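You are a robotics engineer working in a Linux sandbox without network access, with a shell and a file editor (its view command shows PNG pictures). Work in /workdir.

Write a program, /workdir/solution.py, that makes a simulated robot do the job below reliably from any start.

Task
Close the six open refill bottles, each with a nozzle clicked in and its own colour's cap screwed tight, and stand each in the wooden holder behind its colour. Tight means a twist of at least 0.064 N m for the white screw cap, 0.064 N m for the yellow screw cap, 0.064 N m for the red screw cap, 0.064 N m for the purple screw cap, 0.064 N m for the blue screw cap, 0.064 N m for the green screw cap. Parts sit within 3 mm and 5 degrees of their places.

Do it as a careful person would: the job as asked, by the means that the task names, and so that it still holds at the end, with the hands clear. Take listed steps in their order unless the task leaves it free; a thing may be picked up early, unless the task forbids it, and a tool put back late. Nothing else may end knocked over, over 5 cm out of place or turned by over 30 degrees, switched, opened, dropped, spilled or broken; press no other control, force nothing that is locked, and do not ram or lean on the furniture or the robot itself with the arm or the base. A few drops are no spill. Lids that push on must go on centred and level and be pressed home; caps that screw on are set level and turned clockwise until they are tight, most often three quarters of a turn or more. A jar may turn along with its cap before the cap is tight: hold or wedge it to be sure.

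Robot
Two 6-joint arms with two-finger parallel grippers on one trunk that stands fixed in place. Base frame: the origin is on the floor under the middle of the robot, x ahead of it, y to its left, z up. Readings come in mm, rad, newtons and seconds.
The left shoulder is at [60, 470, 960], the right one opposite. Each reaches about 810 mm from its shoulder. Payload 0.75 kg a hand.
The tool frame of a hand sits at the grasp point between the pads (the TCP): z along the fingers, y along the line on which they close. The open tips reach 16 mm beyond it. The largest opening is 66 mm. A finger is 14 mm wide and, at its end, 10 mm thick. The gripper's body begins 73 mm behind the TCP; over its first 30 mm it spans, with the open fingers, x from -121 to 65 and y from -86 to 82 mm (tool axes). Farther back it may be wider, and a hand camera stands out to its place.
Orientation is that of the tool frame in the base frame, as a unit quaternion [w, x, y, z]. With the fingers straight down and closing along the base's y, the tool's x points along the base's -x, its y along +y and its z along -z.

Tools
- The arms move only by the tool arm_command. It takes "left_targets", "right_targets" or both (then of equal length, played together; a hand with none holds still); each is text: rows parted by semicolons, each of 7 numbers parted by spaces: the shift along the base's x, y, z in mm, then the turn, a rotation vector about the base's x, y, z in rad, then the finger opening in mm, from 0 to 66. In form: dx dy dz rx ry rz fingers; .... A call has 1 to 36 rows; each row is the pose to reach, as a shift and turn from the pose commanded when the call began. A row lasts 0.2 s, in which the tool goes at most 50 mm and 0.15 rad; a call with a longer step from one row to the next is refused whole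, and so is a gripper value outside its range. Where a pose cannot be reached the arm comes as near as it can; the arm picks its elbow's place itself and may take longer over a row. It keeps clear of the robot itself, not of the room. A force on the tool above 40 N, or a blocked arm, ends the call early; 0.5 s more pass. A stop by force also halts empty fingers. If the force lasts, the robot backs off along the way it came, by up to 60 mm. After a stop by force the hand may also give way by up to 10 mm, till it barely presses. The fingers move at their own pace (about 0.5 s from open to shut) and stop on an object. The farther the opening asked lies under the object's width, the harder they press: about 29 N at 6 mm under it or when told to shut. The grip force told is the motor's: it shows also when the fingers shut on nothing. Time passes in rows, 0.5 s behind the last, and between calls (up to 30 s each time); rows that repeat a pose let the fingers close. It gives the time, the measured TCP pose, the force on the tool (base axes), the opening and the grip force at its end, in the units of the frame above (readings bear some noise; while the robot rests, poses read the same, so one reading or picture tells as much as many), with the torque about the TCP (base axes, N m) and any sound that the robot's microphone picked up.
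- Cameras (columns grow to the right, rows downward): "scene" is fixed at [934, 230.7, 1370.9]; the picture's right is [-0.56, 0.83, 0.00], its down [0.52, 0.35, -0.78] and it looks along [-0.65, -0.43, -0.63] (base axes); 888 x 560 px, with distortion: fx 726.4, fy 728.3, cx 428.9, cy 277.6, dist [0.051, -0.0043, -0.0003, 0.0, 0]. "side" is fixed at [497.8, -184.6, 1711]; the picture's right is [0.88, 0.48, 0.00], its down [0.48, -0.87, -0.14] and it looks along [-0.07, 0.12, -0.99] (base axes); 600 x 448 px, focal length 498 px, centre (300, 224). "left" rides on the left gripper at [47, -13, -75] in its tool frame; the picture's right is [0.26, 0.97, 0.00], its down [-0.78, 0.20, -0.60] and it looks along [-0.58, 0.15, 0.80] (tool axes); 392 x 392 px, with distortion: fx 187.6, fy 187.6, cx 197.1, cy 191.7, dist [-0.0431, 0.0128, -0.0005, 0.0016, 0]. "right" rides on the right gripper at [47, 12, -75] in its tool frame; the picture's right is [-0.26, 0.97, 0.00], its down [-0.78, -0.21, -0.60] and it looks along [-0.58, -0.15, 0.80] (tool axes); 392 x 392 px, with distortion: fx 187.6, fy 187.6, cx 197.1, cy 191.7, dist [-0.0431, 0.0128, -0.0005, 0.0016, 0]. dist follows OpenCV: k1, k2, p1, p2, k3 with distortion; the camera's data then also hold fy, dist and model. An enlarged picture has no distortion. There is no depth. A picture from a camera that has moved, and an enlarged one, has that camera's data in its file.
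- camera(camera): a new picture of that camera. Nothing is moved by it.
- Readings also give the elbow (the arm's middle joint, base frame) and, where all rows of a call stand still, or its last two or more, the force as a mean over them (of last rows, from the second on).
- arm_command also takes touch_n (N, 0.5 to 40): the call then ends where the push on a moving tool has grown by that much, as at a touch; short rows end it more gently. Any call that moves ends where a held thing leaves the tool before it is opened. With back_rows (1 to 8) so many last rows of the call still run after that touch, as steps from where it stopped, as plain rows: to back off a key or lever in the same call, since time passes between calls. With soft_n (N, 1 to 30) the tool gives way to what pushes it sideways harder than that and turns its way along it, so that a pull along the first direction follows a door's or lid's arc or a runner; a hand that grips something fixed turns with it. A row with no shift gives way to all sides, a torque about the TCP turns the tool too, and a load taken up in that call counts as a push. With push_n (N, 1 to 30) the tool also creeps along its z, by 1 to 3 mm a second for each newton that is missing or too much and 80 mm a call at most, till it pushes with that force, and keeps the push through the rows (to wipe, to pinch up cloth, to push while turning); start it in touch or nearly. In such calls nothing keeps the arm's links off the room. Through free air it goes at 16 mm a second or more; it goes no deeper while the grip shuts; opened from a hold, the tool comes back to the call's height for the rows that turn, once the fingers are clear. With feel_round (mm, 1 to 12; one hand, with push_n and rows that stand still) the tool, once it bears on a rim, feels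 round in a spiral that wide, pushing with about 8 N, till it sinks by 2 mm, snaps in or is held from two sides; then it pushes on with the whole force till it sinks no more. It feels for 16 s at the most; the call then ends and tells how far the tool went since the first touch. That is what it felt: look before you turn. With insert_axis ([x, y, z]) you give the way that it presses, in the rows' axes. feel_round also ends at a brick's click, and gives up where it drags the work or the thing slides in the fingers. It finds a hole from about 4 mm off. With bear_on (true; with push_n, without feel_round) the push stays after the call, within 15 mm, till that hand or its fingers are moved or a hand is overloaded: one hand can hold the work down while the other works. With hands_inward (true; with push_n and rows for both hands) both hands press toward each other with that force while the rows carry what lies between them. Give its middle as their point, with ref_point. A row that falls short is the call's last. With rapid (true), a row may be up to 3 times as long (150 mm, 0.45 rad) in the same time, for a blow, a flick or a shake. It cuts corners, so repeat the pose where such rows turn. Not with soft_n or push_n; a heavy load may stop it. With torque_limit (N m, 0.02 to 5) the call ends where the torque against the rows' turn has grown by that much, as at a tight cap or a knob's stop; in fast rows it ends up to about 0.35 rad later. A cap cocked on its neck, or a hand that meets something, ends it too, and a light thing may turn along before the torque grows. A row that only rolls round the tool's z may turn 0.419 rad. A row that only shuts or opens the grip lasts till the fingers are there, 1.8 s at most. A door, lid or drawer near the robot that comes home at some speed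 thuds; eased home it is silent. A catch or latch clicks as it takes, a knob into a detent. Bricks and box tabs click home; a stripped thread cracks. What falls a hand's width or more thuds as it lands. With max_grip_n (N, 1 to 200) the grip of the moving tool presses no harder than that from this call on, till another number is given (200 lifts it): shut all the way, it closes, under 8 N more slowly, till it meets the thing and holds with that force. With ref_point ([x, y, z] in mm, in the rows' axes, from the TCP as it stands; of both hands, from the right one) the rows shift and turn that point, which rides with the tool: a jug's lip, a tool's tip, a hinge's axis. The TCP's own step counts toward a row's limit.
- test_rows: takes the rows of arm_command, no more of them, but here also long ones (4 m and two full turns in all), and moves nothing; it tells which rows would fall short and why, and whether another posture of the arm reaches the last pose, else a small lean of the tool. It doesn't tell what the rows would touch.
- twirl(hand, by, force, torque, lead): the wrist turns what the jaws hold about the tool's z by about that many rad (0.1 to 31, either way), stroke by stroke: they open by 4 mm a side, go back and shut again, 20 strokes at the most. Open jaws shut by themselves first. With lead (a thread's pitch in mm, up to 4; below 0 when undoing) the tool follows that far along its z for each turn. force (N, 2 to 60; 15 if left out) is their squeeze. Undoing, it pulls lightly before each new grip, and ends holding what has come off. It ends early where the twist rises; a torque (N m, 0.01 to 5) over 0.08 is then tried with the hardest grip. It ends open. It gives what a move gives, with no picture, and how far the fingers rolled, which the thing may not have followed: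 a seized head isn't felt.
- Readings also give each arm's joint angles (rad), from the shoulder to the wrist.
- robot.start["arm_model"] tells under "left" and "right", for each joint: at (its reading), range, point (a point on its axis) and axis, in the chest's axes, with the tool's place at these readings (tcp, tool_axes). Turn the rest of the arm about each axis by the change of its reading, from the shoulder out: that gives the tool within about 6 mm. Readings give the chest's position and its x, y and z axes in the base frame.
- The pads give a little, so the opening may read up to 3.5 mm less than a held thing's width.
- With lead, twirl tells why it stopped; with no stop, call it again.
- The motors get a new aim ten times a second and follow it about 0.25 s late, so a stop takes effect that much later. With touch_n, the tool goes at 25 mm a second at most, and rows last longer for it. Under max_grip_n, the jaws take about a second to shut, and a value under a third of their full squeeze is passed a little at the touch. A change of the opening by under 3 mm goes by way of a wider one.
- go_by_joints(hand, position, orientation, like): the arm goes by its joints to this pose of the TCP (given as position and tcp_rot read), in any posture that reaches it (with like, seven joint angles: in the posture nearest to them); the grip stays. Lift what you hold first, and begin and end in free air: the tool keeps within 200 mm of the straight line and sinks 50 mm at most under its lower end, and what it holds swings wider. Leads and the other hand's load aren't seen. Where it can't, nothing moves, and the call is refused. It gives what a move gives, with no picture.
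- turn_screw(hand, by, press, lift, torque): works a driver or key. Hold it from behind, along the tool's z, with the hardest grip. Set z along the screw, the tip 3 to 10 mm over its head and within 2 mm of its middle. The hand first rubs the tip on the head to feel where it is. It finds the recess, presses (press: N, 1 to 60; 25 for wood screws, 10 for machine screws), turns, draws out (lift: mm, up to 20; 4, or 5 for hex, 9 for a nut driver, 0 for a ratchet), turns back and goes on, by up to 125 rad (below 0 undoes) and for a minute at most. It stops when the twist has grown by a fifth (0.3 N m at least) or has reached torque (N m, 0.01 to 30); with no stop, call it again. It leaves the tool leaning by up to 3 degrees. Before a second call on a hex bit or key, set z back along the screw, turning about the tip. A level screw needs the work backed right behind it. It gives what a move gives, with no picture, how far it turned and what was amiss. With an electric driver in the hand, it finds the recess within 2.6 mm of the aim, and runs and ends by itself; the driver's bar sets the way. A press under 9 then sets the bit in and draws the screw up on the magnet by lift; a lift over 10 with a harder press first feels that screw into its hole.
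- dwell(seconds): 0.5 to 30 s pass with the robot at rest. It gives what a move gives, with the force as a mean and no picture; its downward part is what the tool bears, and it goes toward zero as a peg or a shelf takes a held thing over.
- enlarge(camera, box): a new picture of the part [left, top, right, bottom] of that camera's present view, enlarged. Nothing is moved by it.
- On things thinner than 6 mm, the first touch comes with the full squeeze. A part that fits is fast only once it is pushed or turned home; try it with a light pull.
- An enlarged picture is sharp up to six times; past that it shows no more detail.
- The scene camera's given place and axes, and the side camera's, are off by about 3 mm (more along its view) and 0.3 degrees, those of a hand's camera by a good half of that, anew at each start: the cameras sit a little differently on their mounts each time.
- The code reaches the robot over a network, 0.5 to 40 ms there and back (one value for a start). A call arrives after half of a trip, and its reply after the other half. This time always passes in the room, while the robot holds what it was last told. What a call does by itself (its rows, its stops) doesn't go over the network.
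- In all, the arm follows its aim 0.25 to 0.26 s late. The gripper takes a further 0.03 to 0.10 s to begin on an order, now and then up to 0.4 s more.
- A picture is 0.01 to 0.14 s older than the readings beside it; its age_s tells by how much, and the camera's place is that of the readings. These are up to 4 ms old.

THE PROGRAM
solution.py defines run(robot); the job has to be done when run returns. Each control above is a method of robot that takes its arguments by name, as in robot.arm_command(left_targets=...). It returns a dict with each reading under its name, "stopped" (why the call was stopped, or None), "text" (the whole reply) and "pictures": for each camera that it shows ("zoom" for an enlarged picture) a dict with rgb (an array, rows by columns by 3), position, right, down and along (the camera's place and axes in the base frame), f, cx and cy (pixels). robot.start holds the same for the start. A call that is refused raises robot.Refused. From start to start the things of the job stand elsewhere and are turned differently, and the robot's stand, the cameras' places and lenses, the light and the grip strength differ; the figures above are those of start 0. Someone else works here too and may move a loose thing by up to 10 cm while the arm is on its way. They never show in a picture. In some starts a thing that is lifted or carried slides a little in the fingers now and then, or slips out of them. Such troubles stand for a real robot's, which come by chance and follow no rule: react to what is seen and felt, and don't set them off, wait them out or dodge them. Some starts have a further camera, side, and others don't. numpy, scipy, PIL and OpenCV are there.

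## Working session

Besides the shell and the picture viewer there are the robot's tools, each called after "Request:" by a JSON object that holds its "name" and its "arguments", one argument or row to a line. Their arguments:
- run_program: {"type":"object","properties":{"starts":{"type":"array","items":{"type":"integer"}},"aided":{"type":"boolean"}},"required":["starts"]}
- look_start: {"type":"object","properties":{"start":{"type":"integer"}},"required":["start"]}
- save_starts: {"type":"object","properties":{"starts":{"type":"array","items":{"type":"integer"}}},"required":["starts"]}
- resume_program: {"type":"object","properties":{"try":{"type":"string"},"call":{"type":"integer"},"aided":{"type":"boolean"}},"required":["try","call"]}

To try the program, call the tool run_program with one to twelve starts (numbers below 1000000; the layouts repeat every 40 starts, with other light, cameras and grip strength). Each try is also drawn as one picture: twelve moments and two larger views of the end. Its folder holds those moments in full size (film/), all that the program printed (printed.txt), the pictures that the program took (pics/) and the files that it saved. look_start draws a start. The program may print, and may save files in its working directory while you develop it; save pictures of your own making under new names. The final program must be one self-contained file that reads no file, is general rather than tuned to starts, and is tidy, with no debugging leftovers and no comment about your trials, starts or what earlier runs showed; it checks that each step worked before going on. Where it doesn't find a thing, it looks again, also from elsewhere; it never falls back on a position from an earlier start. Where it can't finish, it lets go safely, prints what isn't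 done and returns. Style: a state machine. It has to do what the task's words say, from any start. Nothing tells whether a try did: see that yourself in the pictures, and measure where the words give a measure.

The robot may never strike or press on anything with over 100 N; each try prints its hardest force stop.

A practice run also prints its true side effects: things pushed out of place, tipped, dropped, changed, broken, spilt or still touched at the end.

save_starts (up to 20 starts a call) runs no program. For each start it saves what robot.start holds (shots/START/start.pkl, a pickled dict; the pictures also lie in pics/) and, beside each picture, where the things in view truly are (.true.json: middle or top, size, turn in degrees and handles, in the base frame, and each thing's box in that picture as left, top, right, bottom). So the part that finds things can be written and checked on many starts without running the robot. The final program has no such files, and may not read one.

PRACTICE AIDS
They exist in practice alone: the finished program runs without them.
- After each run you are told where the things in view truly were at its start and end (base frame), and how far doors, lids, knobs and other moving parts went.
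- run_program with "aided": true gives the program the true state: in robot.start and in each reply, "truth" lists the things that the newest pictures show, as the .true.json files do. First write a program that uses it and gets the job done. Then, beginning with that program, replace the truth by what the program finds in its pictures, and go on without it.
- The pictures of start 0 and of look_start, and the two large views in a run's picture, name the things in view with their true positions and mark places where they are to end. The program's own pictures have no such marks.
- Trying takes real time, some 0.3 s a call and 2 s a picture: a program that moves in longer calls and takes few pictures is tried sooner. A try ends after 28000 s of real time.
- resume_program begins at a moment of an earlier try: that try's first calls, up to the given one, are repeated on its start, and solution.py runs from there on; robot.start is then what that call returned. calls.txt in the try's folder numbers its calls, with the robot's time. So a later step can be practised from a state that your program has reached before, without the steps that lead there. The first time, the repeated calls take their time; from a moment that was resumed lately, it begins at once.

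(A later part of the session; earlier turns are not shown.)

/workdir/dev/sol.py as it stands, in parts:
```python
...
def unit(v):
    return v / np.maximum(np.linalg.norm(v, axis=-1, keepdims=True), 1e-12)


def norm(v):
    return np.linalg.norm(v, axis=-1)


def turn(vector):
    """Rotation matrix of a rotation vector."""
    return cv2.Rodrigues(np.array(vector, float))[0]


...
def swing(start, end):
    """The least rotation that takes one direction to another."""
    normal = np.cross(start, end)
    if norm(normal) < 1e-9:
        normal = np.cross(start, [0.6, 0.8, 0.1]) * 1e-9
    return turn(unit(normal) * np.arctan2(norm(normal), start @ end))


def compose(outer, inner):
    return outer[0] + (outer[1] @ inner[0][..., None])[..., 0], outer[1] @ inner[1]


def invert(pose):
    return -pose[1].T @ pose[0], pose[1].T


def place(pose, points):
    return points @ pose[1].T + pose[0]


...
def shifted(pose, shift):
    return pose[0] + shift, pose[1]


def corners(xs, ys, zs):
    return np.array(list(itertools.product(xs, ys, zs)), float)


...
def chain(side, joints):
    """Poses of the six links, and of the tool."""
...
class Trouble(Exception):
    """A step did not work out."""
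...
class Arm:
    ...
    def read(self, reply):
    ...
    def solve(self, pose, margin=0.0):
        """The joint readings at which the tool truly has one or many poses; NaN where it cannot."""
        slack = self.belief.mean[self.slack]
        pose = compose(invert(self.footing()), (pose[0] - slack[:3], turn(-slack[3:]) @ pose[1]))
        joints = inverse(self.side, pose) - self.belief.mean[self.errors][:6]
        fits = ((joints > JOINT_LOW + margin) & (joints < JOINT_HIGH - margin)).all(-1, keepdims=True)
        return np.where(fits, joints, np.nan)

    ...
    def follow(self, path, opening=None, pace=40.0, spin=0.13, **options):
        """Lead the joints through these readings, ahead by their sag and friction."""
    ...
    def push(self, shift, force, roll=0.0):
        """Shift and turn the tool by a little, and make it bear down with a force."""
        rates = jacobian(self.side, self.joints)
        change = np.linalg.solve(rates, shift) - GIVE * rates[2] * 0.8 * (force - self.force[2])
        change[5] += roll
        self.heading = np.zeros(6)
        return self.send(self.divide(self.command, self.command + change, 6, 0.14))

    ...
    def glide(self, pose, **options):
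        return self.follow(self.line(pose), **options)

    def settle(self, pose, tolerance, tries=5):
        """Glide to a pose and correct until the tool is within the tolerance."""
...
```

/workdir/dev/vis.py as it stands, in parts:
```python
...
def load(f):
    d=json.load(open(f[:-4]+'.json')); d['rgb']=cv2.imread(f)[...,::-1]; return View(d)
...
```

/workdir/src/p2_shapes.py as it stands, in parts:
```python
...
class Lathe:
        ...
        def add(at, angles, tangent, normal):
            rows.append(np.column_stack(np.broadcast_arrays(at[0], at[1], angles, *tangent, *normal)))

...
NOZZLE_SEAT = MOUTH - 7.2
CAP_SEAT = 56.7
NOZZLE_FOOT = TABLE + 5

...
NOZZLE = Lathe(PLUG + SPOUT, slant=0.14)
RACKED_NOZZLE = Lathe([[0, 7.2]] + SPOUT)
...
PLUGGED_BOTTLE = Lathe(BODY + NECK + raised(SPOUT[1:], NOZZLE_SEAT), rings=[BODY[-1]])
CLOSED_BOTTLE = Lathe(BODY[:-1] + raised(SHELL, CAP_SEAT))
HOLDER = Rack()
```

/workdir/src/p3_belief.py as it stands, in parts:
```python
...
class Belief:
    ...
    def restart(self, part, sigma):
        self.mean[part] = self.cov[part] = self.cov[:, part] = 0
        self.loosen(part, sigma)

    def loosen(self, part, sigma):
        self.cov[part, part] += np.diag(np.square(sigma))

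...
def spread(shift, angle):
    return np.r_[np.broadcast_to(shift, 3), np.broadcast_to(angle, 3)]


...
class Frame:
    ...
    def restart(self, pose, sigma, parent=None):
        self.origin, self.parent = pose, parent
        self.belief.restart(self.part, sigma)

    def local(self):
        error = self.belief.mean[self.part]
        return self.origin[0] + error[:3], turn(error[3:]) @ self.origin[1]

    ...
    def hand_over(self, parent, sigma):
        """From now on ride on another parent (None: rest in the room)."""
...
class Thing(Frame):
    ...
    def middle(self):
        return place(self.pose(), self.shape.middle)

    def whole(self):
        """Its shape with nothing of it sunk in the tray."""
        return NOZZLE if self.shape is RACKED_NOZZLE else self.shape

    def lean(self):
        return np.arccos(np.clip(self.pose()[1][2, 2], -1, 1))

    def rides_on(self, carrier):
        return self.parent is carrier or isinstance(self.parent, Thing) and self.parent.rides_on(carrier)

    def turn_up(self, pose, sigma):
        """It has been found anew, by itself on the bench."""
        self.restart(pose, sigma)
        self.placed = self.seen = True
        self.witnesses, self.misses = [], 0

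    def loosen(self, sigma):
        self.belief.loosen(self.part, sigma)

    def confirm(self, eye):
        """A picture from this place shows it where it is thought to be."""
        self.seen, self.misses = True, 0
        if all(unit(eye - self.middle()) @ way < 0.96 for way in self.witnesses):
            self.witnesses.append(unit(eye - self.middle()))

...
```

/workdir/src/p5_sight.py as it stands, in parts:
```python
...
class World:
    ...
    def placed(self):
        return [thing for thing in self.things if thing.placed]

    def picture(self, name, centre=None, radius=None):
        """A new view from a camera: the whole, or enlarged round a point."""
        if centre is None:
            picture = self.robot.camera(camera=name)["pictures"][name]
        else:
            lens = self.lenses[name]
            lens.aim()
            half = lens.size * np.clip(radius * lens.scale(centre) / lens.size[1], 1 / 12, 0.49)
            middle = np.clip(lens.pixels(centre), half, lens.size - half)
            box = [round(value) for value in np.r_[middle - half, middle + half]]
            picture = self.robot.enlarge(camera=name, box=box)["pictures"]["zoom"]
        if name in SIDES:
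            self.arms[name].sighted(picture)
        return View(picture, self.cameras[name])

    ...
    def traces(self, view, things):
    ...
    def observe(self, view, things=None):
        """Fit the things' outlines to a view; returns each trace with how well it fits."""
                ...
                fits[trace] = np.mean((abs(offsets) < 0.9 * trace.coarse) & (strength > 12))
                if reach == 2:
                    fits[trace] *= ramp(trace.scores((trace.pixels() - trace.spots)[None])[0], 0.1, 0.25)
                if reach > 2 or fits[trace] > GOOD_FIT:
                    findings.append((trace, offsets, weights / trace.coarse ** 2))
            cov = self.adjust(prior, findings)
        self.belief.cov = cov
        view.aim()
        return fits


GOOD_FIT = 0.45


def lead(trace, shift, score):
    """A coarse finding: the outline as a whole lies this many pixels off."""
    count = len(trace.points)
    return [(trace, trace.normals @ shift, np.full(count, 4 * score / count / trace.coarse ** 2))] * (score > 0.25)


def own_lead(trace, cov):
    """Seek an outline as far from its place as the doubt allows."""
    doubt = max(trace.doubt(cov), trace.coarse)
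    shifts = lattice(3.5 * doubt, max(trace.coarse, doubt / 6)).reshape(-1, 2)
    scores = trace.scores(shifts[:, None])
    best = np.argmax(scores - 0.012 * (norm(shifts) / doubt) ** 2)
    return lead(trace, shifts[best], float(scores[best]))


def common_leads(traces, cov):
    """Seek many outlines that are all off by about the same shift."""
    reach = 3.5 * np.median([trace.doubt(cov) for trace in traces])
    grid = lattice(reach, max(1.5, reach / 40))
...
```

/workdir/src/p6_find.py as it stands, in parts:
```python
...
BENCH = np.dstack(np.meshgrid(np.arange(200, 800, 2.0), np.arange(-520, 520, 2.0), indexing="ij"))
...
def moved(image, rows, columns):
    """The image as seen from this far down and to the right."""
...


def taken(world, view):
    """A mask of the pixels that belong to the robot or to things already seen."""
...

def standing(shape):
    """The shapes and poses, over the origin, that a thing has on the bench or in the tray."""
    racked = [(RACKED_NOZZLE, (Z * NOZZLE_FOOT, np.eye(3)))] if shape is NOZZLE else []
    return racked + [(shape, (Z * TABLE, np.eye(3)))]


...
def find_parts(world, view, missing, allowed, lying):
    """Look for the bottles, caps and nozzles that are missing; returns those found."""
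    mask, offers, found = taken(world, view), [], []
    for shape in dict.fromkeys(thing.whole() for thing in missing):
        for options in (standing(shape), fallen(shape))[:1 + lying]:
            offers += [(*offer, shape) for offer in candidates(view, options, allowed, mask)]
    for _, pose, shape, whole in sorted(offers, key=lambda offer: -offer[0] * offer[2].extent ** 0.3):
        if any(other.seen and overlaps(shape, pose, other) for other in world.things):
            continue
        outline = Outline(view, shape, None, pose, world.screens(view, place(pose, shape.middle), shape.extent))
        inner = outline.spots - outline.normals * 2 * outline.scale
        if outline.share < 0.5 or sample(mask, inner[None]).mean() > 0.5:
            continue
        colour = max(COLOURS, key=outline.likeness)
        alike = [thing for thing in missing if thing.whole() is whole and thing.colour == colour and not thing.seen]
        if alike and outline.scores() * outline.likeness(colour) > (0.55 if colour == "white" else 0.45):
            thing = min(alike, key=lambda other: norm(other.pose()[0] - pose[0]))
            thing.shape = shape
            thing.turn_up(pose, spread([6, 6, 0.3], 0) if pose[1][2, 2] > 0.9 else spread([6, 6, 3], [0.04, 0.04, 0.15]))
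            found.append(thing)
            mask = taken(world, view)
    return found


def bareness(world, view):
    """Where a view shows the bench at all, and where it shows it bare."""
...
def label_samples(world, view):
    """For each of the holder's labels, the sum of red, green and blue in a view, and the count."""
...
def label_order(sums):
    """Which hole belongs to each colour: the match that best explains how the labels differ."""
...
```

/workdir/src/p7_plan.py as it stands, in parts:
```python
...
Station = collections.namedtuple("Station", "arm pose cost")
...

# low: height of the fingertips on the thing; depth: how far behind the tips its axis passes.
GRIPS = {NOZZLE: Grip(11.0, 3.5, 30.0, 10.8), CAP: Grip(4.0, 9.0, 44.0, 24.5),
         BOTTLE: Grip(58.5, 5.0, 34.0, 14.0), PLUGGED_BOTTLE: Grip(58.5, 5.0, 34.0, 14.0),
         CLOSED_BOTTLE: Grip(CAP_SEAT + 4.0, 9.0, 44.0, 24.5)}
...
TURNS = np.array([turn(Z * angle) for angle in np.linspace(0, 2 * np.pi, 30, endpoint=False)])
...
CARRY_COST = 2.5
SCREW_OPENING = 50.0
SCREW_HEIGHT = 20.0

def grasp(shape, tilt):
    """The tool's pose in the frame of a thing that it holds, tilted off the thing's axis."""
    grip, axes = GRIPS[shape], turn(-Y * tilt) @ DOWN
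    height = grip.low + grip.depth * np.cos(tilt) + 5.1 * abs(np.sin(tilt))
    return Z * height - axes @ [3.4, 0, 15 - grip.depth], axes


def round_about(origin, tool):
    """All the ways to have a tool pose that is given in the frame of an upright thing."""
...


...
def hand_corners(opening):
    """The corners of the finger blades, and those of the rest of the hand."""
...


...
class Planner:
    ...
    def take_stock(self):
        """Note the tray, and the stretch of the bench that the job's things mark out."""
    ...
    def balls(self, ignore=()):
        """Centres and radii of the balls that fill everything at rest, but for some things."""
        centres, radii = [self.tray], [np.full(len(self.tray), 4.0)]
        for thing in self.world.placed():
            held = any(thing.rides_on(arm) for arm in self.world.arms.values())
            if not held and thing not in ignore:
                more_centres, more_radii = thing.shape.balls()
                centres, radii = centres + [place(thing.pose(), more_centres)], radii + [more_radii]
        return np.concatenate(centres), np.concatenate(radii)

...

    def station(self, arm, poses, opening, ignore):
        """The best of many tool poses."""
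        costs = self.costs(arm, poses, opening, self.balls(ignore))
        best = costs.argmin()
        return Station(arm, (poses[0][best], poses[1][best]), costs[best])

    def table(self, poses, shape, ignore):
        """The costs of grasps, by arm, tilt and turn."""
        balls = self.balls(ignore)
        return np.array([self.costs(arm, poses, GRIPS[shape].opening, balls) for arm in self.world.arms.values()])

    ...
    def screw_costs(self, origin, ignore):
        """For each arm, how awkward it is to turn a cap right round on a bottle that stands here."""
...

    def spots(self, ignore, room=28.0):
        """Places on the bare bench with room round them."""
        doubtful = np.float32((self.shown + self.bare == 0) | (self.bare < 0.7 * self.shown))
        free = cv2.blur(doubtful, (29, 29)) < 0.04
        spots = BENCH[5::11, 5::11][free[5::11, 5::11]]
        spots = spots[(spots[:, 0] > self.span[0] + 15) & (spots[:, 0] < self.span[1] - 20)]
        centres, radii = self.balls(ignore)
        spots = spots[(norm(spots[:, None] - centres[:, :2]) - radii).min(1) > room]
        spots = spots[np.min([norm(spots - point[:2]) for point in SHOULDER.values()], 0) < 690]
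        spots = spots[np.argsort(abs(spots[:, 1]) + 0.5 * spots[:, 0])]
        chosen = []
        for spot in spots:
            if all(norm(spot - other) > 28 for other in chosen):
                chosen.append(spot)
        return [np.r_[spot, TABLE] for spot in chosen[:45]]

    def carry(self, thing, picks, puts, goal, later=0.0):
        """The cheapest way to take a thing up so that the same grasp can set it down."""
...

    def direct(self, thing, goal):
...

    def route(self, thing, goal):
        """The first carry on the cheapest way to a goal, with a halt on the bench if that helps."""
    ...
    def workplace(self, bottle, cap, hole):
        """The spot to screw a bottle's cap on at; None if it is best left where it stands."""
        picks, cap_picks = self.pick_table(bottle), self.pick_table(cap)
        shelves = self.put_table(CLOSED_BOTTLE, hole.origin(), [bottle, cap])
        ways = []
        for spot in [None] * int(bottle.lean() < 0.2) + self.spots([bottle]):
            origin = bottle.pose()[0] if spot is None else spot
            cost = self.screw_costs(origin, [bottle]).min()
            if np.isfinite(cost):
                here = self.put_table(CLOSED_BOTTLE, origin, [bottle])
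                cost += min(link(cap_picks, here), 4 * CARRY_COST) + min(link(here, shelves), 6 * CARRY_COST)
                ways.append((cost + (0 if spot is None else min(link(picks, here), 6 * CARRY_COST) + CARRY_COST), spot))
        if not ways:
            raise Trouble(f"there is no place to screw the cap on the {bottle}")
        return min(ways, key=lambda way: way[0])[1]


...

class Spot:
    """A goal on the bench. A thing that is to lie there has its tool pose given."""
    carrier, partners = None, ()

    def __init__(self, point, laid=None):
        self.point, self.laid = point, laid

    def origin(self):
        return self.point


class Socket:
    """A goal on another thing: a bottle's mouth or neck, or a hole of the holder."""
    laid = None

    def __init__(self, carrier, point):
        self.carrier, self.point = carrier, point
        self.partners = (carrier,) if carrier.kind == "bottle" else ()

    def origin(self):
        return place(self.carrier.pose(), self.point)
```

```bash
cd /workdir && python3 - <<'EOF'
import re
def sub(path, old, new, count=1):
    s=open(path).read(); assert old in s, (path, old); open(path,'w').write(s.replace(old,new,count))

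# nozzles that stand are fitted by their upper part alone, at a height left open
sub('src/p6_find.py','''def standing(shape):
    """The shapes and poses, over the origin, that a thing has on the bench or in the tray."""
    racked = [(RACKED_NOZZLE, (Z * NOZZLE_FOOT, np.eye(3)))] if shape is NOZZLE else []
    return racked + [(shape, (Z * TABLE, np.eye(3)))]
''','''def standing(shape):
    """The shape and pose, over the origin, that a thing has on the bench or in the tray."""
    return [(RACKED_NOZZLE, (Z * NOZZLE_FOOT, np.eye(3))) if shape is NOZZLE else (shape, (Z * TABLE, np.eye(3)))]
''')
sub('src/p6_find.py','''    mask, offers, found = taken(world, view), [], []
    for shape in dict.fromkeys(thing.whole() for thing in missing):''','''    mask, offers, found = taken(world, view), [], []
    guises = {thing: CLOSED_BOTTLE if world.riders(thing, "cap") else thing.whole() for thing in missing}
    for shape in dict.fromkeys(guises.values()):''')
sub('src/p6_find.py','''if thing.whole() is whole and''','''if guises[thing] is whole and''')
sub('src/p6_find.py','''            thing.shape = shape
            thing.turn_up(pose, spread([6, 6, 0.3], 0) if pose[1][2, 2] > 0.9 else spread([6, 6, 3], [0.04, 0.04, 0.15]))
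''','''            thing.shape = shape if whole is NOZZLE else thing.shape
            upright = spread([6, 6, 2.5 if whole is NOZZLE else 0.1], 0)
            thing.turn_up(pose, upright if pose[1][2, 2] > 0.9 else spread([6, 6, 1], [0.04, 0.04, 0.15]))
''')
sub('src/p5_sight.py','''    def picture(self, name,''','''    def riders(self, carrier, kind=None):
        return [thing for thing in self.things if thing.parent is carrier and kind in (None, thing.kind)]

    def held(self):
        return [thing for thing in self.things if isinstance(thing.parent, Arm)]

    def missing(self):
        """The things that have to be sought; what rides on a bottle is found with it."""
        return [thing for thing in self.things if not thing.seen and thing.parent in (None, self.holder)]

    def picture(self, name,''')
sub('src/p5_sight.py','''        return fits


GOOD_FIT = 0.45
''','''        return fits

    def study(self, view):
        """Learn from a view where things are, and whether they are still there; returns those that it shows."""
        shown = set()
        for trace, fit in self.observe(view).items():
            if fit > GOOD_FIT:
                trace.thing.confirm(view.eye)
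                shown.add(trace.thing)
            elif fit < POOR_FIT and trace.share > 0.6 and trace.scale > 0.6:
                trace.thing.miss()
        return shown

    def study_closely(self, names, things, radius):
        """Study enlarged pictures from those of the cameras that have some of the things in sight."""
        shown = set()
        for name in names:
            if self.traces(self.lenses[name], things):
                shown |= self.study(self.picture(name, np.mean([thing.middle() for thing in things], 0), radius))
        return shown


GOOD_FIT, POOR_FIT = 0.45, 0.2
''')
sub('src/p7_plan.py','''            held = any(thing.rides_on(arm) for arm in self.world.arms.values())
            if not held and thing not in ignore:''','''            if thing not in (*self.world.held(), *ignore):''')
sub('src/p3_belief.py','''    def rides_on(self, carrier):
        return self.parent is carrier or isinstance(self.parent, Thing) and self.parent.rides_on(carrier)

''','')
s=open('src/p7_plan.py').read()
s=s[:s.index('class Spot:')]+'''class Spot:
    """A goal on the bench. A thing that is to lie there has its tool pose given."""
    carrier, partners, fitting = None, (), ON_BENCH

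    def __init__(self, point, laid=None):
        self.point, self.laid = point, laid

    def origin(self):
        return self.point


class Socket:
    """A goal on another thing: a bottle's mouth or neck, or a hole of the holder."""
    laid = None

    def __init__(self, carrier, point, fitting):
        self.carrier, self.point, self.fitting = carrier, point, fitting
        self.partners = (carrier,) if carrier.kind == "bottle" else ()

    def origin(self):
        return place(self.carrier.pose(), self.point)


'''
s=s.replace('''
# low: height''','''Fitting = collections.namedtuple("Fitting", "clear close entered")

# Heights of a thing over its goal: clear of all there, about to touch, and surely on its way in.
ON_BENCH = Fitting(14.0, 4.0, 2.0)
IN_MOUTH = Fitting(14.0, 9.5, 5.2)
ON_NECK = Fitting(38.0, 13.0, 3.0)
IN_HOLE = Fitting(30.0, 22.0, 2.5)

# low: height''')
open('src/p7_plan.py','w').write(s)
sub('src/p2_shapes.py','CAP_SEAT = 56.7\n','CAP_REST, CAP_SEAT = 62.2, 56.7\n')
EOF
cat > src/p8_hands.py <<'EOF'
# ---------------------------------------------------------------------------
# Handling: the moves of which the job is made, and the looks that guide them.
# ---------------------------------------------------------------------------

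PARKING = np.array([230.0, 0.0, 50.0])
SLIDE = spread([1.5, 0.1, 1.5], [0.01, 0.05, 0.01])
CLICK_FORCES = (5, 8, 11, 14, 17, 20, 23)
STARTING_FORCE, TIGHTENING_FORCE = 14.0, 31.0


class Hands:
    def __init__(self, world, planner):
        self.world, self.planner = world, planner

    def lowest(self, arm, pose):
        """The height of the lowest point of a hand and its load, at a tool pose."""
        heights = [place(pose, points)[:, 2].min() for points in hand_corners(arm.opening)]
        for thing in self.world.riders(arm):
            centres, radii = thing.shape.balls()
            heights.append((place(compose(pose, thing.local()), centres)[:, 2] - radii).min())
        return min(heights)

    def above(self, arm, pose):
        return shifted(pose, Z * max(0, self.planner.level() - self.lowest(arm, pose)))

    def guard(self, arm, done):
        """Make sure that a move ran to its end, and that the load is still there."""
        reason = arm.stopped or "it fell short"
        for thing in self.world.riders(arm):
            if not done:
                arm.grip(0)
            if arm.width < 0.4 * GRIPS[thing.whole()].width:
                thing.hand_over(None, np.zeros(6))
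                thing.placed = thing.seen = False
                raise Trouble(f"the {thing} slipped out of the fingers")
        if not done:
            raise Trouble(f"the {arm.side} arm was stopped: {reason}")

    def rise(self, arm):
        pose = self.above(arm, arm.pose())
        if pose[0][2] > arm.pose()[0][2] + 4:
            self.guard(arm, arm.glide(pose))

    def cross(self, arm, pose, opening=None):
        """Go over everything to above a pose, the straight way and without tipping the load."""
        self.rise(arm)
        start, end, level = arm.pose(), self.above(arm, pose), self.planner.level()
        way, path = arm.solve(end) - arm.joints, []
        if np.isnan(way).any():
            raise Trouble(f"the {arm.side} arm cannot reach that far")
        for part in np.linspace(0, 1, int(max(abs(way).max() / 0.24, norm(end[0] - start[0]) / 36)) + 2)[1:]:
            joints = arm.joints + way * part
            axes = arm.pose(joints)[1]
            for thing in self.world.riders(arm):
                axis = thing.local()[1][:, 2]
                axes = swing(axes @ axis, unit((start[1] * (1 - part) + end[1] * part) @ axis)) @ axes
            straight = arm.solve(self.above(arm, (start[0] + (end[0] - start[0]) * part, axes)))
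            joints = straight if abs(straight - joints).max() < 0.7 else joints
            while self.lowest(arm, arm.pose(joints)) < level - 3 and joints[1] > JOINT_LOW[1]:
                joints[1] -= 0.01
            path.append(joints)
        self.guard(arm, arm.follow(path, opening))

    def park(self, arm):
        if norm(arm.pose()[0] - SHOULDER[arm.side] - PARKING) > 60 and not self.world.riders(arm):
            self.cross(arm, (SHOULDER[arm.side] + PARKING, DOWN))

    def travel(self, arm, pose, opening=None):
        for other in self.world.arms.values():
            if other is not arm:
                self.park(other)
        self.cross(arm, pose, opening)

    def outlook(self, arm, point, swivel):
        """Bring a hand's camera to look down on a point of the bench; tells whether it can."""
        way = (point - SHOULDER[arm.side]) * [1, 1, 0]
        axes = turn(Z * (np.arctan2(way[1], way[0]) + swivel)) @ DOWN
        way += axes[:, 0] * 120
        spot = SHOULDER[arm.side] + unit(way) * np.clip(norm(way), 240, 480)
        for thing in self.world.riders(arm):
            axes = swing(axes @ thing.local()[1][:, 2], Z if thing.kind == "bottle" else axes @ thing.local()[1][:, 2]) @ axes
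        pose = np.r_[np.clip(spot[:2], [240, -470], [560, 470]), TABLE + 220], axes
        if np.isnan(arm.solve(pose, 0.1)).any():
            return False
        self.travel(arm, pose)
        return True

    def overlook(self, arm, things):
        """Before going down, check that nothing round the things has been moved."""
        world, missing = self.world, self.world.missing()
        world.study(world.picture(arm.side))
        world.study_closely(["scene"], things, 110)
        if any(thing.misses for thing in world.placed() if thing not in missing):
            world.study(world.picture(arm.side, things[0].middle(), 110))
        for thing in world.missing():
            if thing not in missing:
                raise Trouble(f"the {thing} is no longer where it was")

    def peer(self, arm, things, others=()):
        """A close look, that has to show the things."""
        radius = 18 + min(max(thing.shape.extent for thing in things), 45)
        shown = self.world.study_closely([arm.side, *others], things, radius)
        if not shown.issuperset(things):
            for thing in things:
                thing.loosen(2 * SLIDE if thing.parent is arm else spread([2, 2, 0], 0) * (thing.parent is None))
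            shown |= self.world.study_closely([arm.side, *self.world.fixed], things, radius + 15)
        for thing in things:
            if thing not in shown:
                thing.miss()
                raise Trouble(f"the {thing} does not show where it should be")

    def home_in(self, arm, aim, tolerance):
        """Bring the tool to a pose, unless it is there already."""
        miss = gap(arm.pose(), aim)
        if norm(miss[:3] * [1, 1, 0.6]) > tolerance or norm(miss[3:]) > 0.02:
            self.guard(arm, arm.settle(aim, tolerance))

    def take(self, thing, station, opening=None):
        """Come down on a thing and shut the fingers on it."""
        arm, grip = station.arm, GRIPS[thing.whole()]
        offset = compose(invert((thing.pose()[0], thing.pose()[1] if thing.lean() > 0.7 else np.eye(3))), station.pose)

        def aim(height):
            point, axes = thing.pose()
            return shifted(compose((point, axes if thing.lean() > 0.7 else np.eye(3)), offset), Z * height)

        self.travel(arm, station.pose, opening or grip.opening)
        self.overlook(arm, [thing])
        self.guard(arm, arm.glide(aim(24)))
        self.peer(arm, [thing])
        self.home_in(arm, aim(0), 1.0)
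        self.peer(arm, [thing])
        self.home_in(arm, aim(0), 0.8)
        before = thing.pose()
        arm.grip(0)
        if not 0.6 * grip.width < arm.width < grip.width + 4:
            arm.grip(grip.opening)
            thing.loosen(spread([3, 3, 0], 0) * (thing.parent is None))
            raise Trouble(f"the fingers did not close properly on the {thing}")
        point, axes = compose(invert(arm.pose()), before)
        thing.shape = thing.whole()
        thing.restart((point * [1, 0, 1], swing(axes[:, 2], unit(axes[:, 2] * [1, 0, 1])) @ axes),
                      spread([1.0, 0.3, 0.8], [0.015, 0.03, 0.015]), arm)

    def release(self, arm, thing, opening):
        arm.grip(opening)
        thing.hand_over(None, np.zeros(6))

    def put(self, thing, goal):
        """Carry a held thing to its goal, set it in or down, and let go."""
        arm, fitting = thing.parent, goal.fitting
        if norm(thing.pose()[0] - goal.origin()) > fitting.entered + 2 or not goal.carrier:
            self.bring(arm, thing, goal)
            self.lower(arm, thing, goal)
        clicked = fitting is IN_MOUTH and self.click(arm, thing, goal)
        self.unload(arm, thing, goal.origin())
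        arm.grip(GRIPS[thing.shape].opening)
        self.leave(thing, goal)
        self.guard(arm, arm.glide(shifted(arm.pose(), Z * 25)))
        self.peer(arm, [thing], ["scene"])
        return clicked

    def bring(self, arm, thing, goal):
        """Bring a held thing to just over its goal."""
        self.rise(arm)
        thing.loosen(SLIDE)
        self.peer(arm, [thing])
        tool = goal.laid or self.planner.put_station(thing, goal).pose
        things = [thing, *goal.partners]

        def aim(height):
            point, axes = thing.local()
            upright = swing(tool[1] @ axes[:, 2], Z) @ tool[1]
            return shifted(tool if goal.laid else (goal.origin() - upright @ point, upright), Z * height)

        self.travel(arm, aim(0))
        thing.loosen(SLIDE)
        self.overlook(arm, things)
        if self.lowest(arm, aim(goal.fitting.clear)) < self.lowest(arm, arm.pose()):
            self.home_in(arm, aim(goal.fitting.clear), 2.0)
        self.peer(arm, things, self.world.fixed)
        self.home_in(arm, aim(goal.fitting.close), 1.0)
        if goal.carrier:
            self.peer(arm, things, ["scene"])
            self.home_in(arm, aim(goal.fitting.close), 0.5)

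    def bear(self, arm, thing, point, sink, force=None, roll=0.0, gain=0.6):
        """One small step with a held thing: down, back over a point, and to upright."""
        at, axes = thing.pose()
        tilt = np.cross(axes[:, 2], Z) * 0.3
        shift = (point - at) * [gain, gain, 0] - Z * sink + np.cross(tilt, arm.pose()[0] - at)
        self.guard(arm, arm.push(np.r_[shift, tilt], arm.force[2] if force is None else force, roll))

    def lower(self, arm, thing, goal):
        """Let a held thing down into its goal; the soft joints keep it from pressing hard."""
        fitting, start = goal.fitting, arm.pose()
        if goal.laid:
            self.guard(arm, arm.glide(shifted(start, -Z * fitting.close)))
            return

        def height():
            return thing.pose()[0][2] - goal.origin()[2]

        self.guard(arm, arm.glide(shifted(start, -Z * min(height() + 0.5, height() - fitting.entered + 2.5)), pace=4.0))
        for attempt in range(8):
            if height() < fitting.entered:
                return
            way = turn(Z * 2.4 * attempt) @ X * (0 if attempt < 2 else 1.2)
            self.bear(arm, thing, goal.origin() + way, 0.8 * (attempt < 3), roll=0.1 * (-1) ** attempt * (fitting is ON_NECK))
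        raise Trouble(f"the {thing} does not go in")

    def click(self, arm, nozzle, goal):
        """Press a nozzle ever harder into its bottle; tells whether it clicked."""
        for force in CLICK_FORCES:
            self.bear(arm, nozzle, goal.origin(), 0, force)
            if arm.snapped:
                return True
        return False

    def unload(self, arm, thing, point):
        """Take the push off a held thing, so that the hand stays put when it lets go."""
        for _ in range(3):
            if arm.force[2] > 4:
                self.bear(arm, thing, point, 0, force=0)

    def leave(self, thing, goal):
        """Note where a thing is that has just been let go."""
        point, axes = thing.pose()
        if goal.laid:
            heading = np.arctan2(axes[1, 2], axes[0, 2])
            thing.turn_up(shifted(thing.shape.lying(heading), thing.middle() * [1, 1, 0]), spread([4, 4, 1], [0.04, 0.04, 0.15]))
        elif not goal.carrier:
            thing.restart((np.r_[point[:2], TABLE], np.eye(3)), spread([2, 2, 0.1], 0))
        else:
            height = np.clip(place(invert(goal.carrier.pose()), point)[2] - goal.point[2], -6, 6)
            play = 1.5 if goal.fitting is IN_HOLE else 0.3
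            thing.restart((goal.point + Z * height, np.eye(3)), spread([play, play, 1.5], [0.025, 0.025, 0]), goal.carrier)
            goal.carrier.loosen(spread([1.5, 1.5, 0], 0) if goal.partners else spread([0.3, 0.3, 0], [0, 0, 0.002]))

    def stroke(self, bottle, cap, force):
        """Bear down on a cap and turn it clockwise as far as the wrist goes; returns the twists felt."""
        station = self.planner.screw_station(bottle, cap)
        arm, goal, twists = station.arm, Socket(bottle, cap.local()[0] * Z, ON_NECK), []
        self.take(cap, station, SCREW_OPENING)
        try:
            for part in (0.5, 1.0):
                self.bear(arm, cap, goal.origin(), 0, force * part)
            for _ in range(int((JOINT_HIGH[5] - 0.25 - arm.joints[5]) / 0.52)):
                self.bear(arm, cap, goal.origin(), 0, force, roll=0.52)
                twists.append(arm.moment[2])
            self.unload(arm, cap, goal.origin())
        finally:
            arm.grip(SCREW_OPENING)
            self.leave(cap, goal)
        self.guard(arm, arm.glide(shifted(arm.pose(), Z * 20)))
        self.peer(arm, [cap, bottle], ["scene"])
        return twists


EOF
python3 - <<'EOF'
def sub(path, old, new, count=1):
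    s=open(path).read(); assert old in s, (path, old); open(path,'w').write(s.replace(old,new,count))
sub('/workdir/src/p7_plan.py','''    def spots(self, ignore''','''    def screw_station(self, bottle, cap):
        """The tool's pose at the start of a stroke, with the wrist turned back as far as it goes."""
        costs = self.screw_costs(bottle.pose()[0], [bottle, cap])
        if np.isinf(costs.min()):
            raise Blocked(f"the cap on the {bottle} cannot be turned where it stands")
        arm = self.world.arms[SIDES[costs.argmin()]]
        poses = round_about(cap.pose()[0], (Z * SCREW_HEIGHT, DOWN))
        best = np.nanargmin(arm.solve(poses, 0.3)[:, 5])
        return Station(arm, (poses[0][best], poses[1][best]), costs.min())

    def put_station(self, thing, goal):
        """The best tool pose that has a held thing upright at a goal."""
        point, axes = invert(thing.local())
        poses, arm = round_about(goal.origin(), (point, axes)), thing.parent
        costs = self.costs(arm, poses, GRIPS[thing.shape].opening, self.balls(goal.partners))
        if np.isinf(costs.min()):
            raise Blocked(f"the {thing} cannot be set down there the way it is held")
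        best = costs.argmin()
        return Station(arm, (poses[0][best], poses[1][best]), costs[best])

    def spots(self, ignore''')
s=open('/workdir/src/p7_plan.py').read()
a=s.index('    def station(self, arm'); b=s.index('    def table(self')
s=s[:a]+s[b:]
s=s.replace('raise Trouble(f"there is no place','raise Blocked(f"there is no place')
s=s.replace('''def grasp(shape, tilt):''','''class Blocked(Trouble):
    """There is no way to do a step as things stand."""


def grasp(shape, tilt):''')
open('/workdir/src/p7_plan.py','w').write(s)
EOF
cat > src/p9_job.py <<'EOF'
# ---------------------------------------------------------------------------
# The job, as a state machine: each state does its part and returns the next.
# ---------------------------------------------------------------------------

PATIENCE = 7
MOST_CARRIES = 6
MOST_STROKES = 7
TIGHT_TWIST = 0.10
TILES = np.c_[corners(np.arange(270, 760, 120), np.arange(-420, 450, 140), (TABLE + 25,))]
STAGES = {"nozzle": "has no nozzle clicked in", "cap": "has no cap on", "screw": "is not screwed tight",
          "shelve": "is not in the holder"}


class Job:
    def __init__(self, robot):
        self.robot, self.world = robot, World(robot)
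        self.planner = Planner(self.world)
        self.hands = Hands(self.world, self.planner)
        self.labels, self.holes = np.zeros((6, 4)), {}
        self.step = self.carry = None
        self.failures, self.efforts = collections.Counter(), collections.Counter()
        self.blocked, self.lost, self.workplaces = set(), set(), {}
        self.state = self.find_holder

    def advance(self):
        try:
            self.state = self.state()
        except (Trouble, self.robot.Refused) as trouble:
            print(f"Trouble: {trouble}.")
            self.failures[self.step] += 1
            if isinstance(trouble, Blocked):
                self.blocked.add(self.step)
            self.state = self.recover

    def stage(self, colour):
        """What a colour's bottle needs next."""
        bottle = self.world.bottles[colour]
        if bottle.shape is CLOSED_BOTTLE:
            return None if bottle.parent is self.world.holder else "shelve"
        if self.world.riders(bottle, "cap"):
            return "screw"
        return "cap" if bottle.shape is PLUGGED_BOTTLE else "nozzle"

    def sought(self):
        return [thing for thing in self.world.missing() if thing not in self.lost]

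    def scan(self, view, centre, lying):
        """Study a view, and seek what is missing round a point in it."""
        world = self.world
        world.study(view)
        parts = [thing for thing in self.sought() if thing is not world.holder]
        if parts and find_parts(world, view, parts, norm(BENCH - centre[:2]) < 150, lying):
            world.study(view)
        shown, bare = bareness(world, view)
        self.planner.shown += shown
        self.planner.bare += bare
        if world.holder.seen and not self.holes:
            self.labels += label_samples(world, view)

    def nearest_arm(self, point):
        held = self.world.held()
        return held[0].parent if held else self.world.arms[min(SIDES, key=lambda side: norm(point - SHOULDER[side]))]

    # States ------------------------------------------------------------------

    def find_holder(self):
        world, hands = self.world, self.hands
        for arm in world.arms.values():
            hands.park(arm)
        views = itertools.chain((world.picture(name) for name in world.fixed),
                                (world.picture(self.nearest_arm(tile).side) for tile in TILES[14:21]
                                 if hands.outlook(self.nearest_arm(tile), tile, 0)))
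        for view in views:
            score, pose = find_holder(world, view)
            if score > 0.55:
                world.holder.turn_up(pose, spread([8, 8, 0.1], [0, 0, 0.03]))
                if world.holder in world.study(view):
                    return self.choose if self.holes else self.survey
        print("The holder was not found.")
        return self.finish

    def survey(self):
        """Look over the bench round the holder, and learn the errors of both arms on the way."""
        world = self.world
        front = place(world.holder.pose(), np.array([-70.0, -40.0, 25.0]))
        along = world.holder.pose()[1][:, 1]
        for centre in (front + along * run for run in (0, -170, 170)):
            for name in world.fixed:
                self.scan(world.picture(name, centre, 130), centre, False)
        for arm, inward in zip(world.arms.values(), (1, -1)):
            for run, swivel in ((60, 0), (150, 1.0), (0, -1.0)):
                centre = front + along * run * inward
                if self.hands.outlook(arm, centre, swivel * inward):
                    world.study(world.picture(arm.side))
                    self.scan(world.picture(arm.side, centre, 130), centre, False)
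        order = label_order(self.labels)
        holes = {colour: Socket(world.holder, HOLDER.holes[order[colour]] * [1, 1, 0] + Z * HOLDER.floor, IN_HOLE) for colour in order}
        reach = {colour: min(norm(hole.origin() - point) for point in SHOULDER.values()) for colour, hole in holes.items()}
        self.holes = {colour: holes[colour] for colour in sorted(holes, key=reach.get, reverse=True)}
        self.planner.take_stock()
        return self.choose

    def search(self):
        """Seek what is missing: first where it was last, then ever farther off and from the hands."""
        world, hands = self.world, self.hands
        if world.holder in self.sought():
            return self.find_holder
        first = self.sought()[0]
        focus = first.middle() if first.witnesses else world.holder.middle()
        focus = np.r_[focus[:2], TABLE + 25]
        tiles = [focus, *sorted(TILES, key=lambda tile: norm(tile - focus))]
        for arm in world.arms.values():
            hands.park(arm)
        for lying, by_hand, centres in ((False, False, tiles[:1]), (True, False, tiles[:1]), (True, True, tiles[:1]),
                                        (True, False, tiles[1:]), (True, True, tiles[1:22])):
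            for index, centre in enumerate(centres):
                arm = self.nearest_arm(centre)
                if by_hand and not hands.outlook(arm, centre, 0.8 * (index % 3 - 1) * (index > 0)):
                    continue
                for name in [arm.side] if by_hand else world.fixed:
                    self.scan(world.picture(name, centre, 130), centre, lying)
                    if first.seen:
                        world.study_closely(world.fixed, [first], 50)
                    if first.seen:
                        self.planner.take_stock()
                        return self.choose
        print(f"The {first} was not found.")
        self.lost.add(first)
        first.placed = False
        return self.choose

    def choose(self):
        world = self.world
        if self.sought():
            return self.search
        if world.held():
            return self.deliver
        steps = [(colour, self.stage(colour)) for colour in self.holes if world.bottles[colour].seen]
        steps = [step for step in steps if step[1] and step not in self.blocked and self.failures[step] < PATIENCE]
        if not steps:
            return self.finish
        self.step = min(steps, key=lambda step: step[1] != "nozzle")
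        return {"nozzle": self.plan_nozzle, "cap": self.plan_cap, "screw": self.screw, "shelve": self.plan_shelving}[self.step[1]]

    def plan(self, carry):
        self.efforts[self.step] += 1
        if np.isinf(carry.cost) or self.efforts[self.step] > MOST_CARRIES + self.failures[self.step]:
            raise Blocked(f"there is no way to carry the {carry.thing} to its place")
        self.carry = carry
        return self.take

    def plan_nozzle(self):
        world, planner = self.world, self.planner
        bottle = world.bottles[self.step[0]]
        if bottle.lean() > 0.7:
            return self.plan_standing(bottle)
        goal = Socket(bottle, Z * NOZZLE_SEAT, IN_MOUTH)
        nozzles = world.riders(bottle) or [thing for thing in world.riders(None, "nozzle") if thing.seen]
        if not nozzles:
            raise Blocked(f"there is no nozzle for the {bottle}")
        best = min((planner.direct(nozzle, goal) for nozzle in nozzles), key=lambda carry: (carry.cost, carry.station.cost))
        return self.plan(best if best.cost < 6 * CARRY_COST else planner.route(best.thing, goal))

    def plan_standing(self, bottle):
        spots = self.planner.spots([bottle])
        if not spots:
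            raise Blocked(f"there is no room to stand the {bottle} up")
        return self.plan(self.planner.route(bottle, Spot(min(spots, key=lambda spot: norm(spot - bottle.middle())))))

    def plan_cap(self):
        colour, planner = self.step[0], self.planner
        bottle, cap = self.world.bottles[colour], self.world.caps[colour]
        if not cap.seen:
            raise Blocked(f"the {cap} is missing")
        if colour not in self.workplaces or norm(self.workplaces[colour] - bottle.pose()[0]) > 8 or bottle.lean() > 0.7:
            spot = planner.workplace(bottle, cap, self.holes[colour])
            self.workplaces[colour] = bottle.pose()[0] if spot is None else spot
            if spot is not None:
                return self.plan(planner.route(bottle, Spot(spot)))
        return self.plan(planner.route(cap, Socket(bottle, Z * CAP_REST, ON_NECK)))

    def plan_shelving(self):
        return self.plan(self.planner.route(self.world.bottles[self.step[0]], self.holes[self.step[0]]))

    def take(self):
        self.hands.take(self.carry.thing, self.carry.station)
        return self.deliver

    def deliver(self):
        thing, goal = self.carry.thing, self.carry.goal
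        clicked = self.hands.put(thing, goal)
        self.blocked.clear()
        if goal.fitting is IN_MOUTH:
            if thing.local()[0][2] - NOZZLE_SEAT > (2.0 if clicked else 0.7):
                raise Trouble(f"the nozzle in the {goal.carrier} has not clicked in")
            self.world.things.remove(thing)
            goal.carrier.shape = PLUGGED_BOTTLE
        elif goal.fitting is IN_HOLE and (norm(thing.pose()[0] - goal.origin()) > 4 or thing.lean() > 0.08):
            thing.hand_over(None, np.zeros(6))
            raise Trouble(f"the {thing} does not stand properly in the holder")
        return self.choose

    def screw(self):
        bottle, cap = self.world.bottles[self.step[0]], self.world.caps[self.step[0]]
        self.efforts[self.step] += 1
        if self.efforts[self.step] > MOST_STROKES + self.failures[self.step]:
            raise Blocked(f"the {cap} does not get tight")
        started = cap.local()[0][2] < CAP_REST - 1.2 or self.efforts[self.step] > 2
        twists = self.hands.stroke(bottle, cap, TIGHTENING_FORCE if started else STARTING_FORCE)
        if started and np.mean(twists[-5:]) > TIGHT_TWIST and cap.local()[0][2] < CAP_SEAT + 1.0:
            self.world.things.remove(cap)
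            bottle.shape = CLOSED_BOTTLE
        return self.choose

    def recover(self):
        """Get the hands up and clear after a trouble."""
        if self.failures[self.step] > PATIENCE + 3 or self.failures.total() > 12 * PATIENCE:
            return self.finish
        for arm in self.world.arms.values():
            self.hands.rise(arm)
        if self.world.held() and (self.step in self.blocked or self.failures[self.step] >= 3):
            return self.put_aside
        return self.choose if self.holes else self.find_holder

    def put_aside(self):
        """Set a held thing down on the bench, to take it anew."""
        thing = self.world.held()[0]
        for spot in sorted(self.planner.spots([]), key=lambda spot: norm(spot - thing.pose()[0])):
            if np.isfinite(self.planner.put_costs(thing, Spot(spot)).min()):
                self.carry = self.carry._replace(goal=Spot(spot))
                return self.deliver
        return self.finish

    def finish(self):
        for arm in self.world.arms.values():
            self.hands.park(arm)
        for colour, bottle in self.world.bottles.items():
            if self.stage(colour):
                print(f"Not done: the {bottle} {STAGES[self.stage(colour)]}.")
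        return None


def run(robot):
    job = Job(robot)
    while job.state:
        job.advance()
EOF
python3 - <<'EOF'
def sub(path, old, new, count=1):
    s=open(path).read(); assert old in s, (path, old); open(path,'w').write(s.replace(old,new,count))
s=open('/workdir/src/p7_plan.py').read()
a=s.index('    def put_station('); b=s.index('    def spots(self')
s=s[:a]+'''    def put_costs(self, thing, goal):
        """The costs of the tool poses, by turn, that have a held thing upright at a goal."""
        poses = round_about(goal.origin(), invert(thing.local()))
        return self.costs(thing.parent, poses, GRIPS[thing.shape].opening, self.balls(goal.partners))

    def put_pose(self, thing, goal):
        costs = self.put_costs(thing, goal)
        if np.isinf(costs.min()):
            raise Blocked(f"the {thing} cannot be set down there the way it is held")
        return compose((goal.origin(), TURNS[costs.argmin()]), invert(thing.local()))

'''+s[b:]
open('/workdir/src/p7_plan.py','w').write(s)
sub('/workdir/src/p8_hands.py','self.planner.put_station(thing, goal).pose','self.planner.put_pose(thing, goal)')
sub('/workdir/src/p8_hands.py','''    def release(self, arm, thing, opening):
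        arm.grip(opening)
        thing.hand_over(None, np.zeros(6))

''','')
EOF
python3 --version; cat runs/018_start0/pics/195_zoom.json | head -c 700; du -sh runs/018_start0/pics; ls runs/018_start0/pics | wc -l
```

```text
Python 3.13.15
{"position": [556.5, -244.4, 947.4], "right": [-0.2114, -0.9763, 0.0462], "down": [-0.7442, 0.1914, 0.6399], "along": [-0.6335, 0.1009, -0.7671], "f": 517.4, "cx": 195.7, "cy": 371.7, "age_s": 0.036}12M	runs/018_start0/pics
44
```

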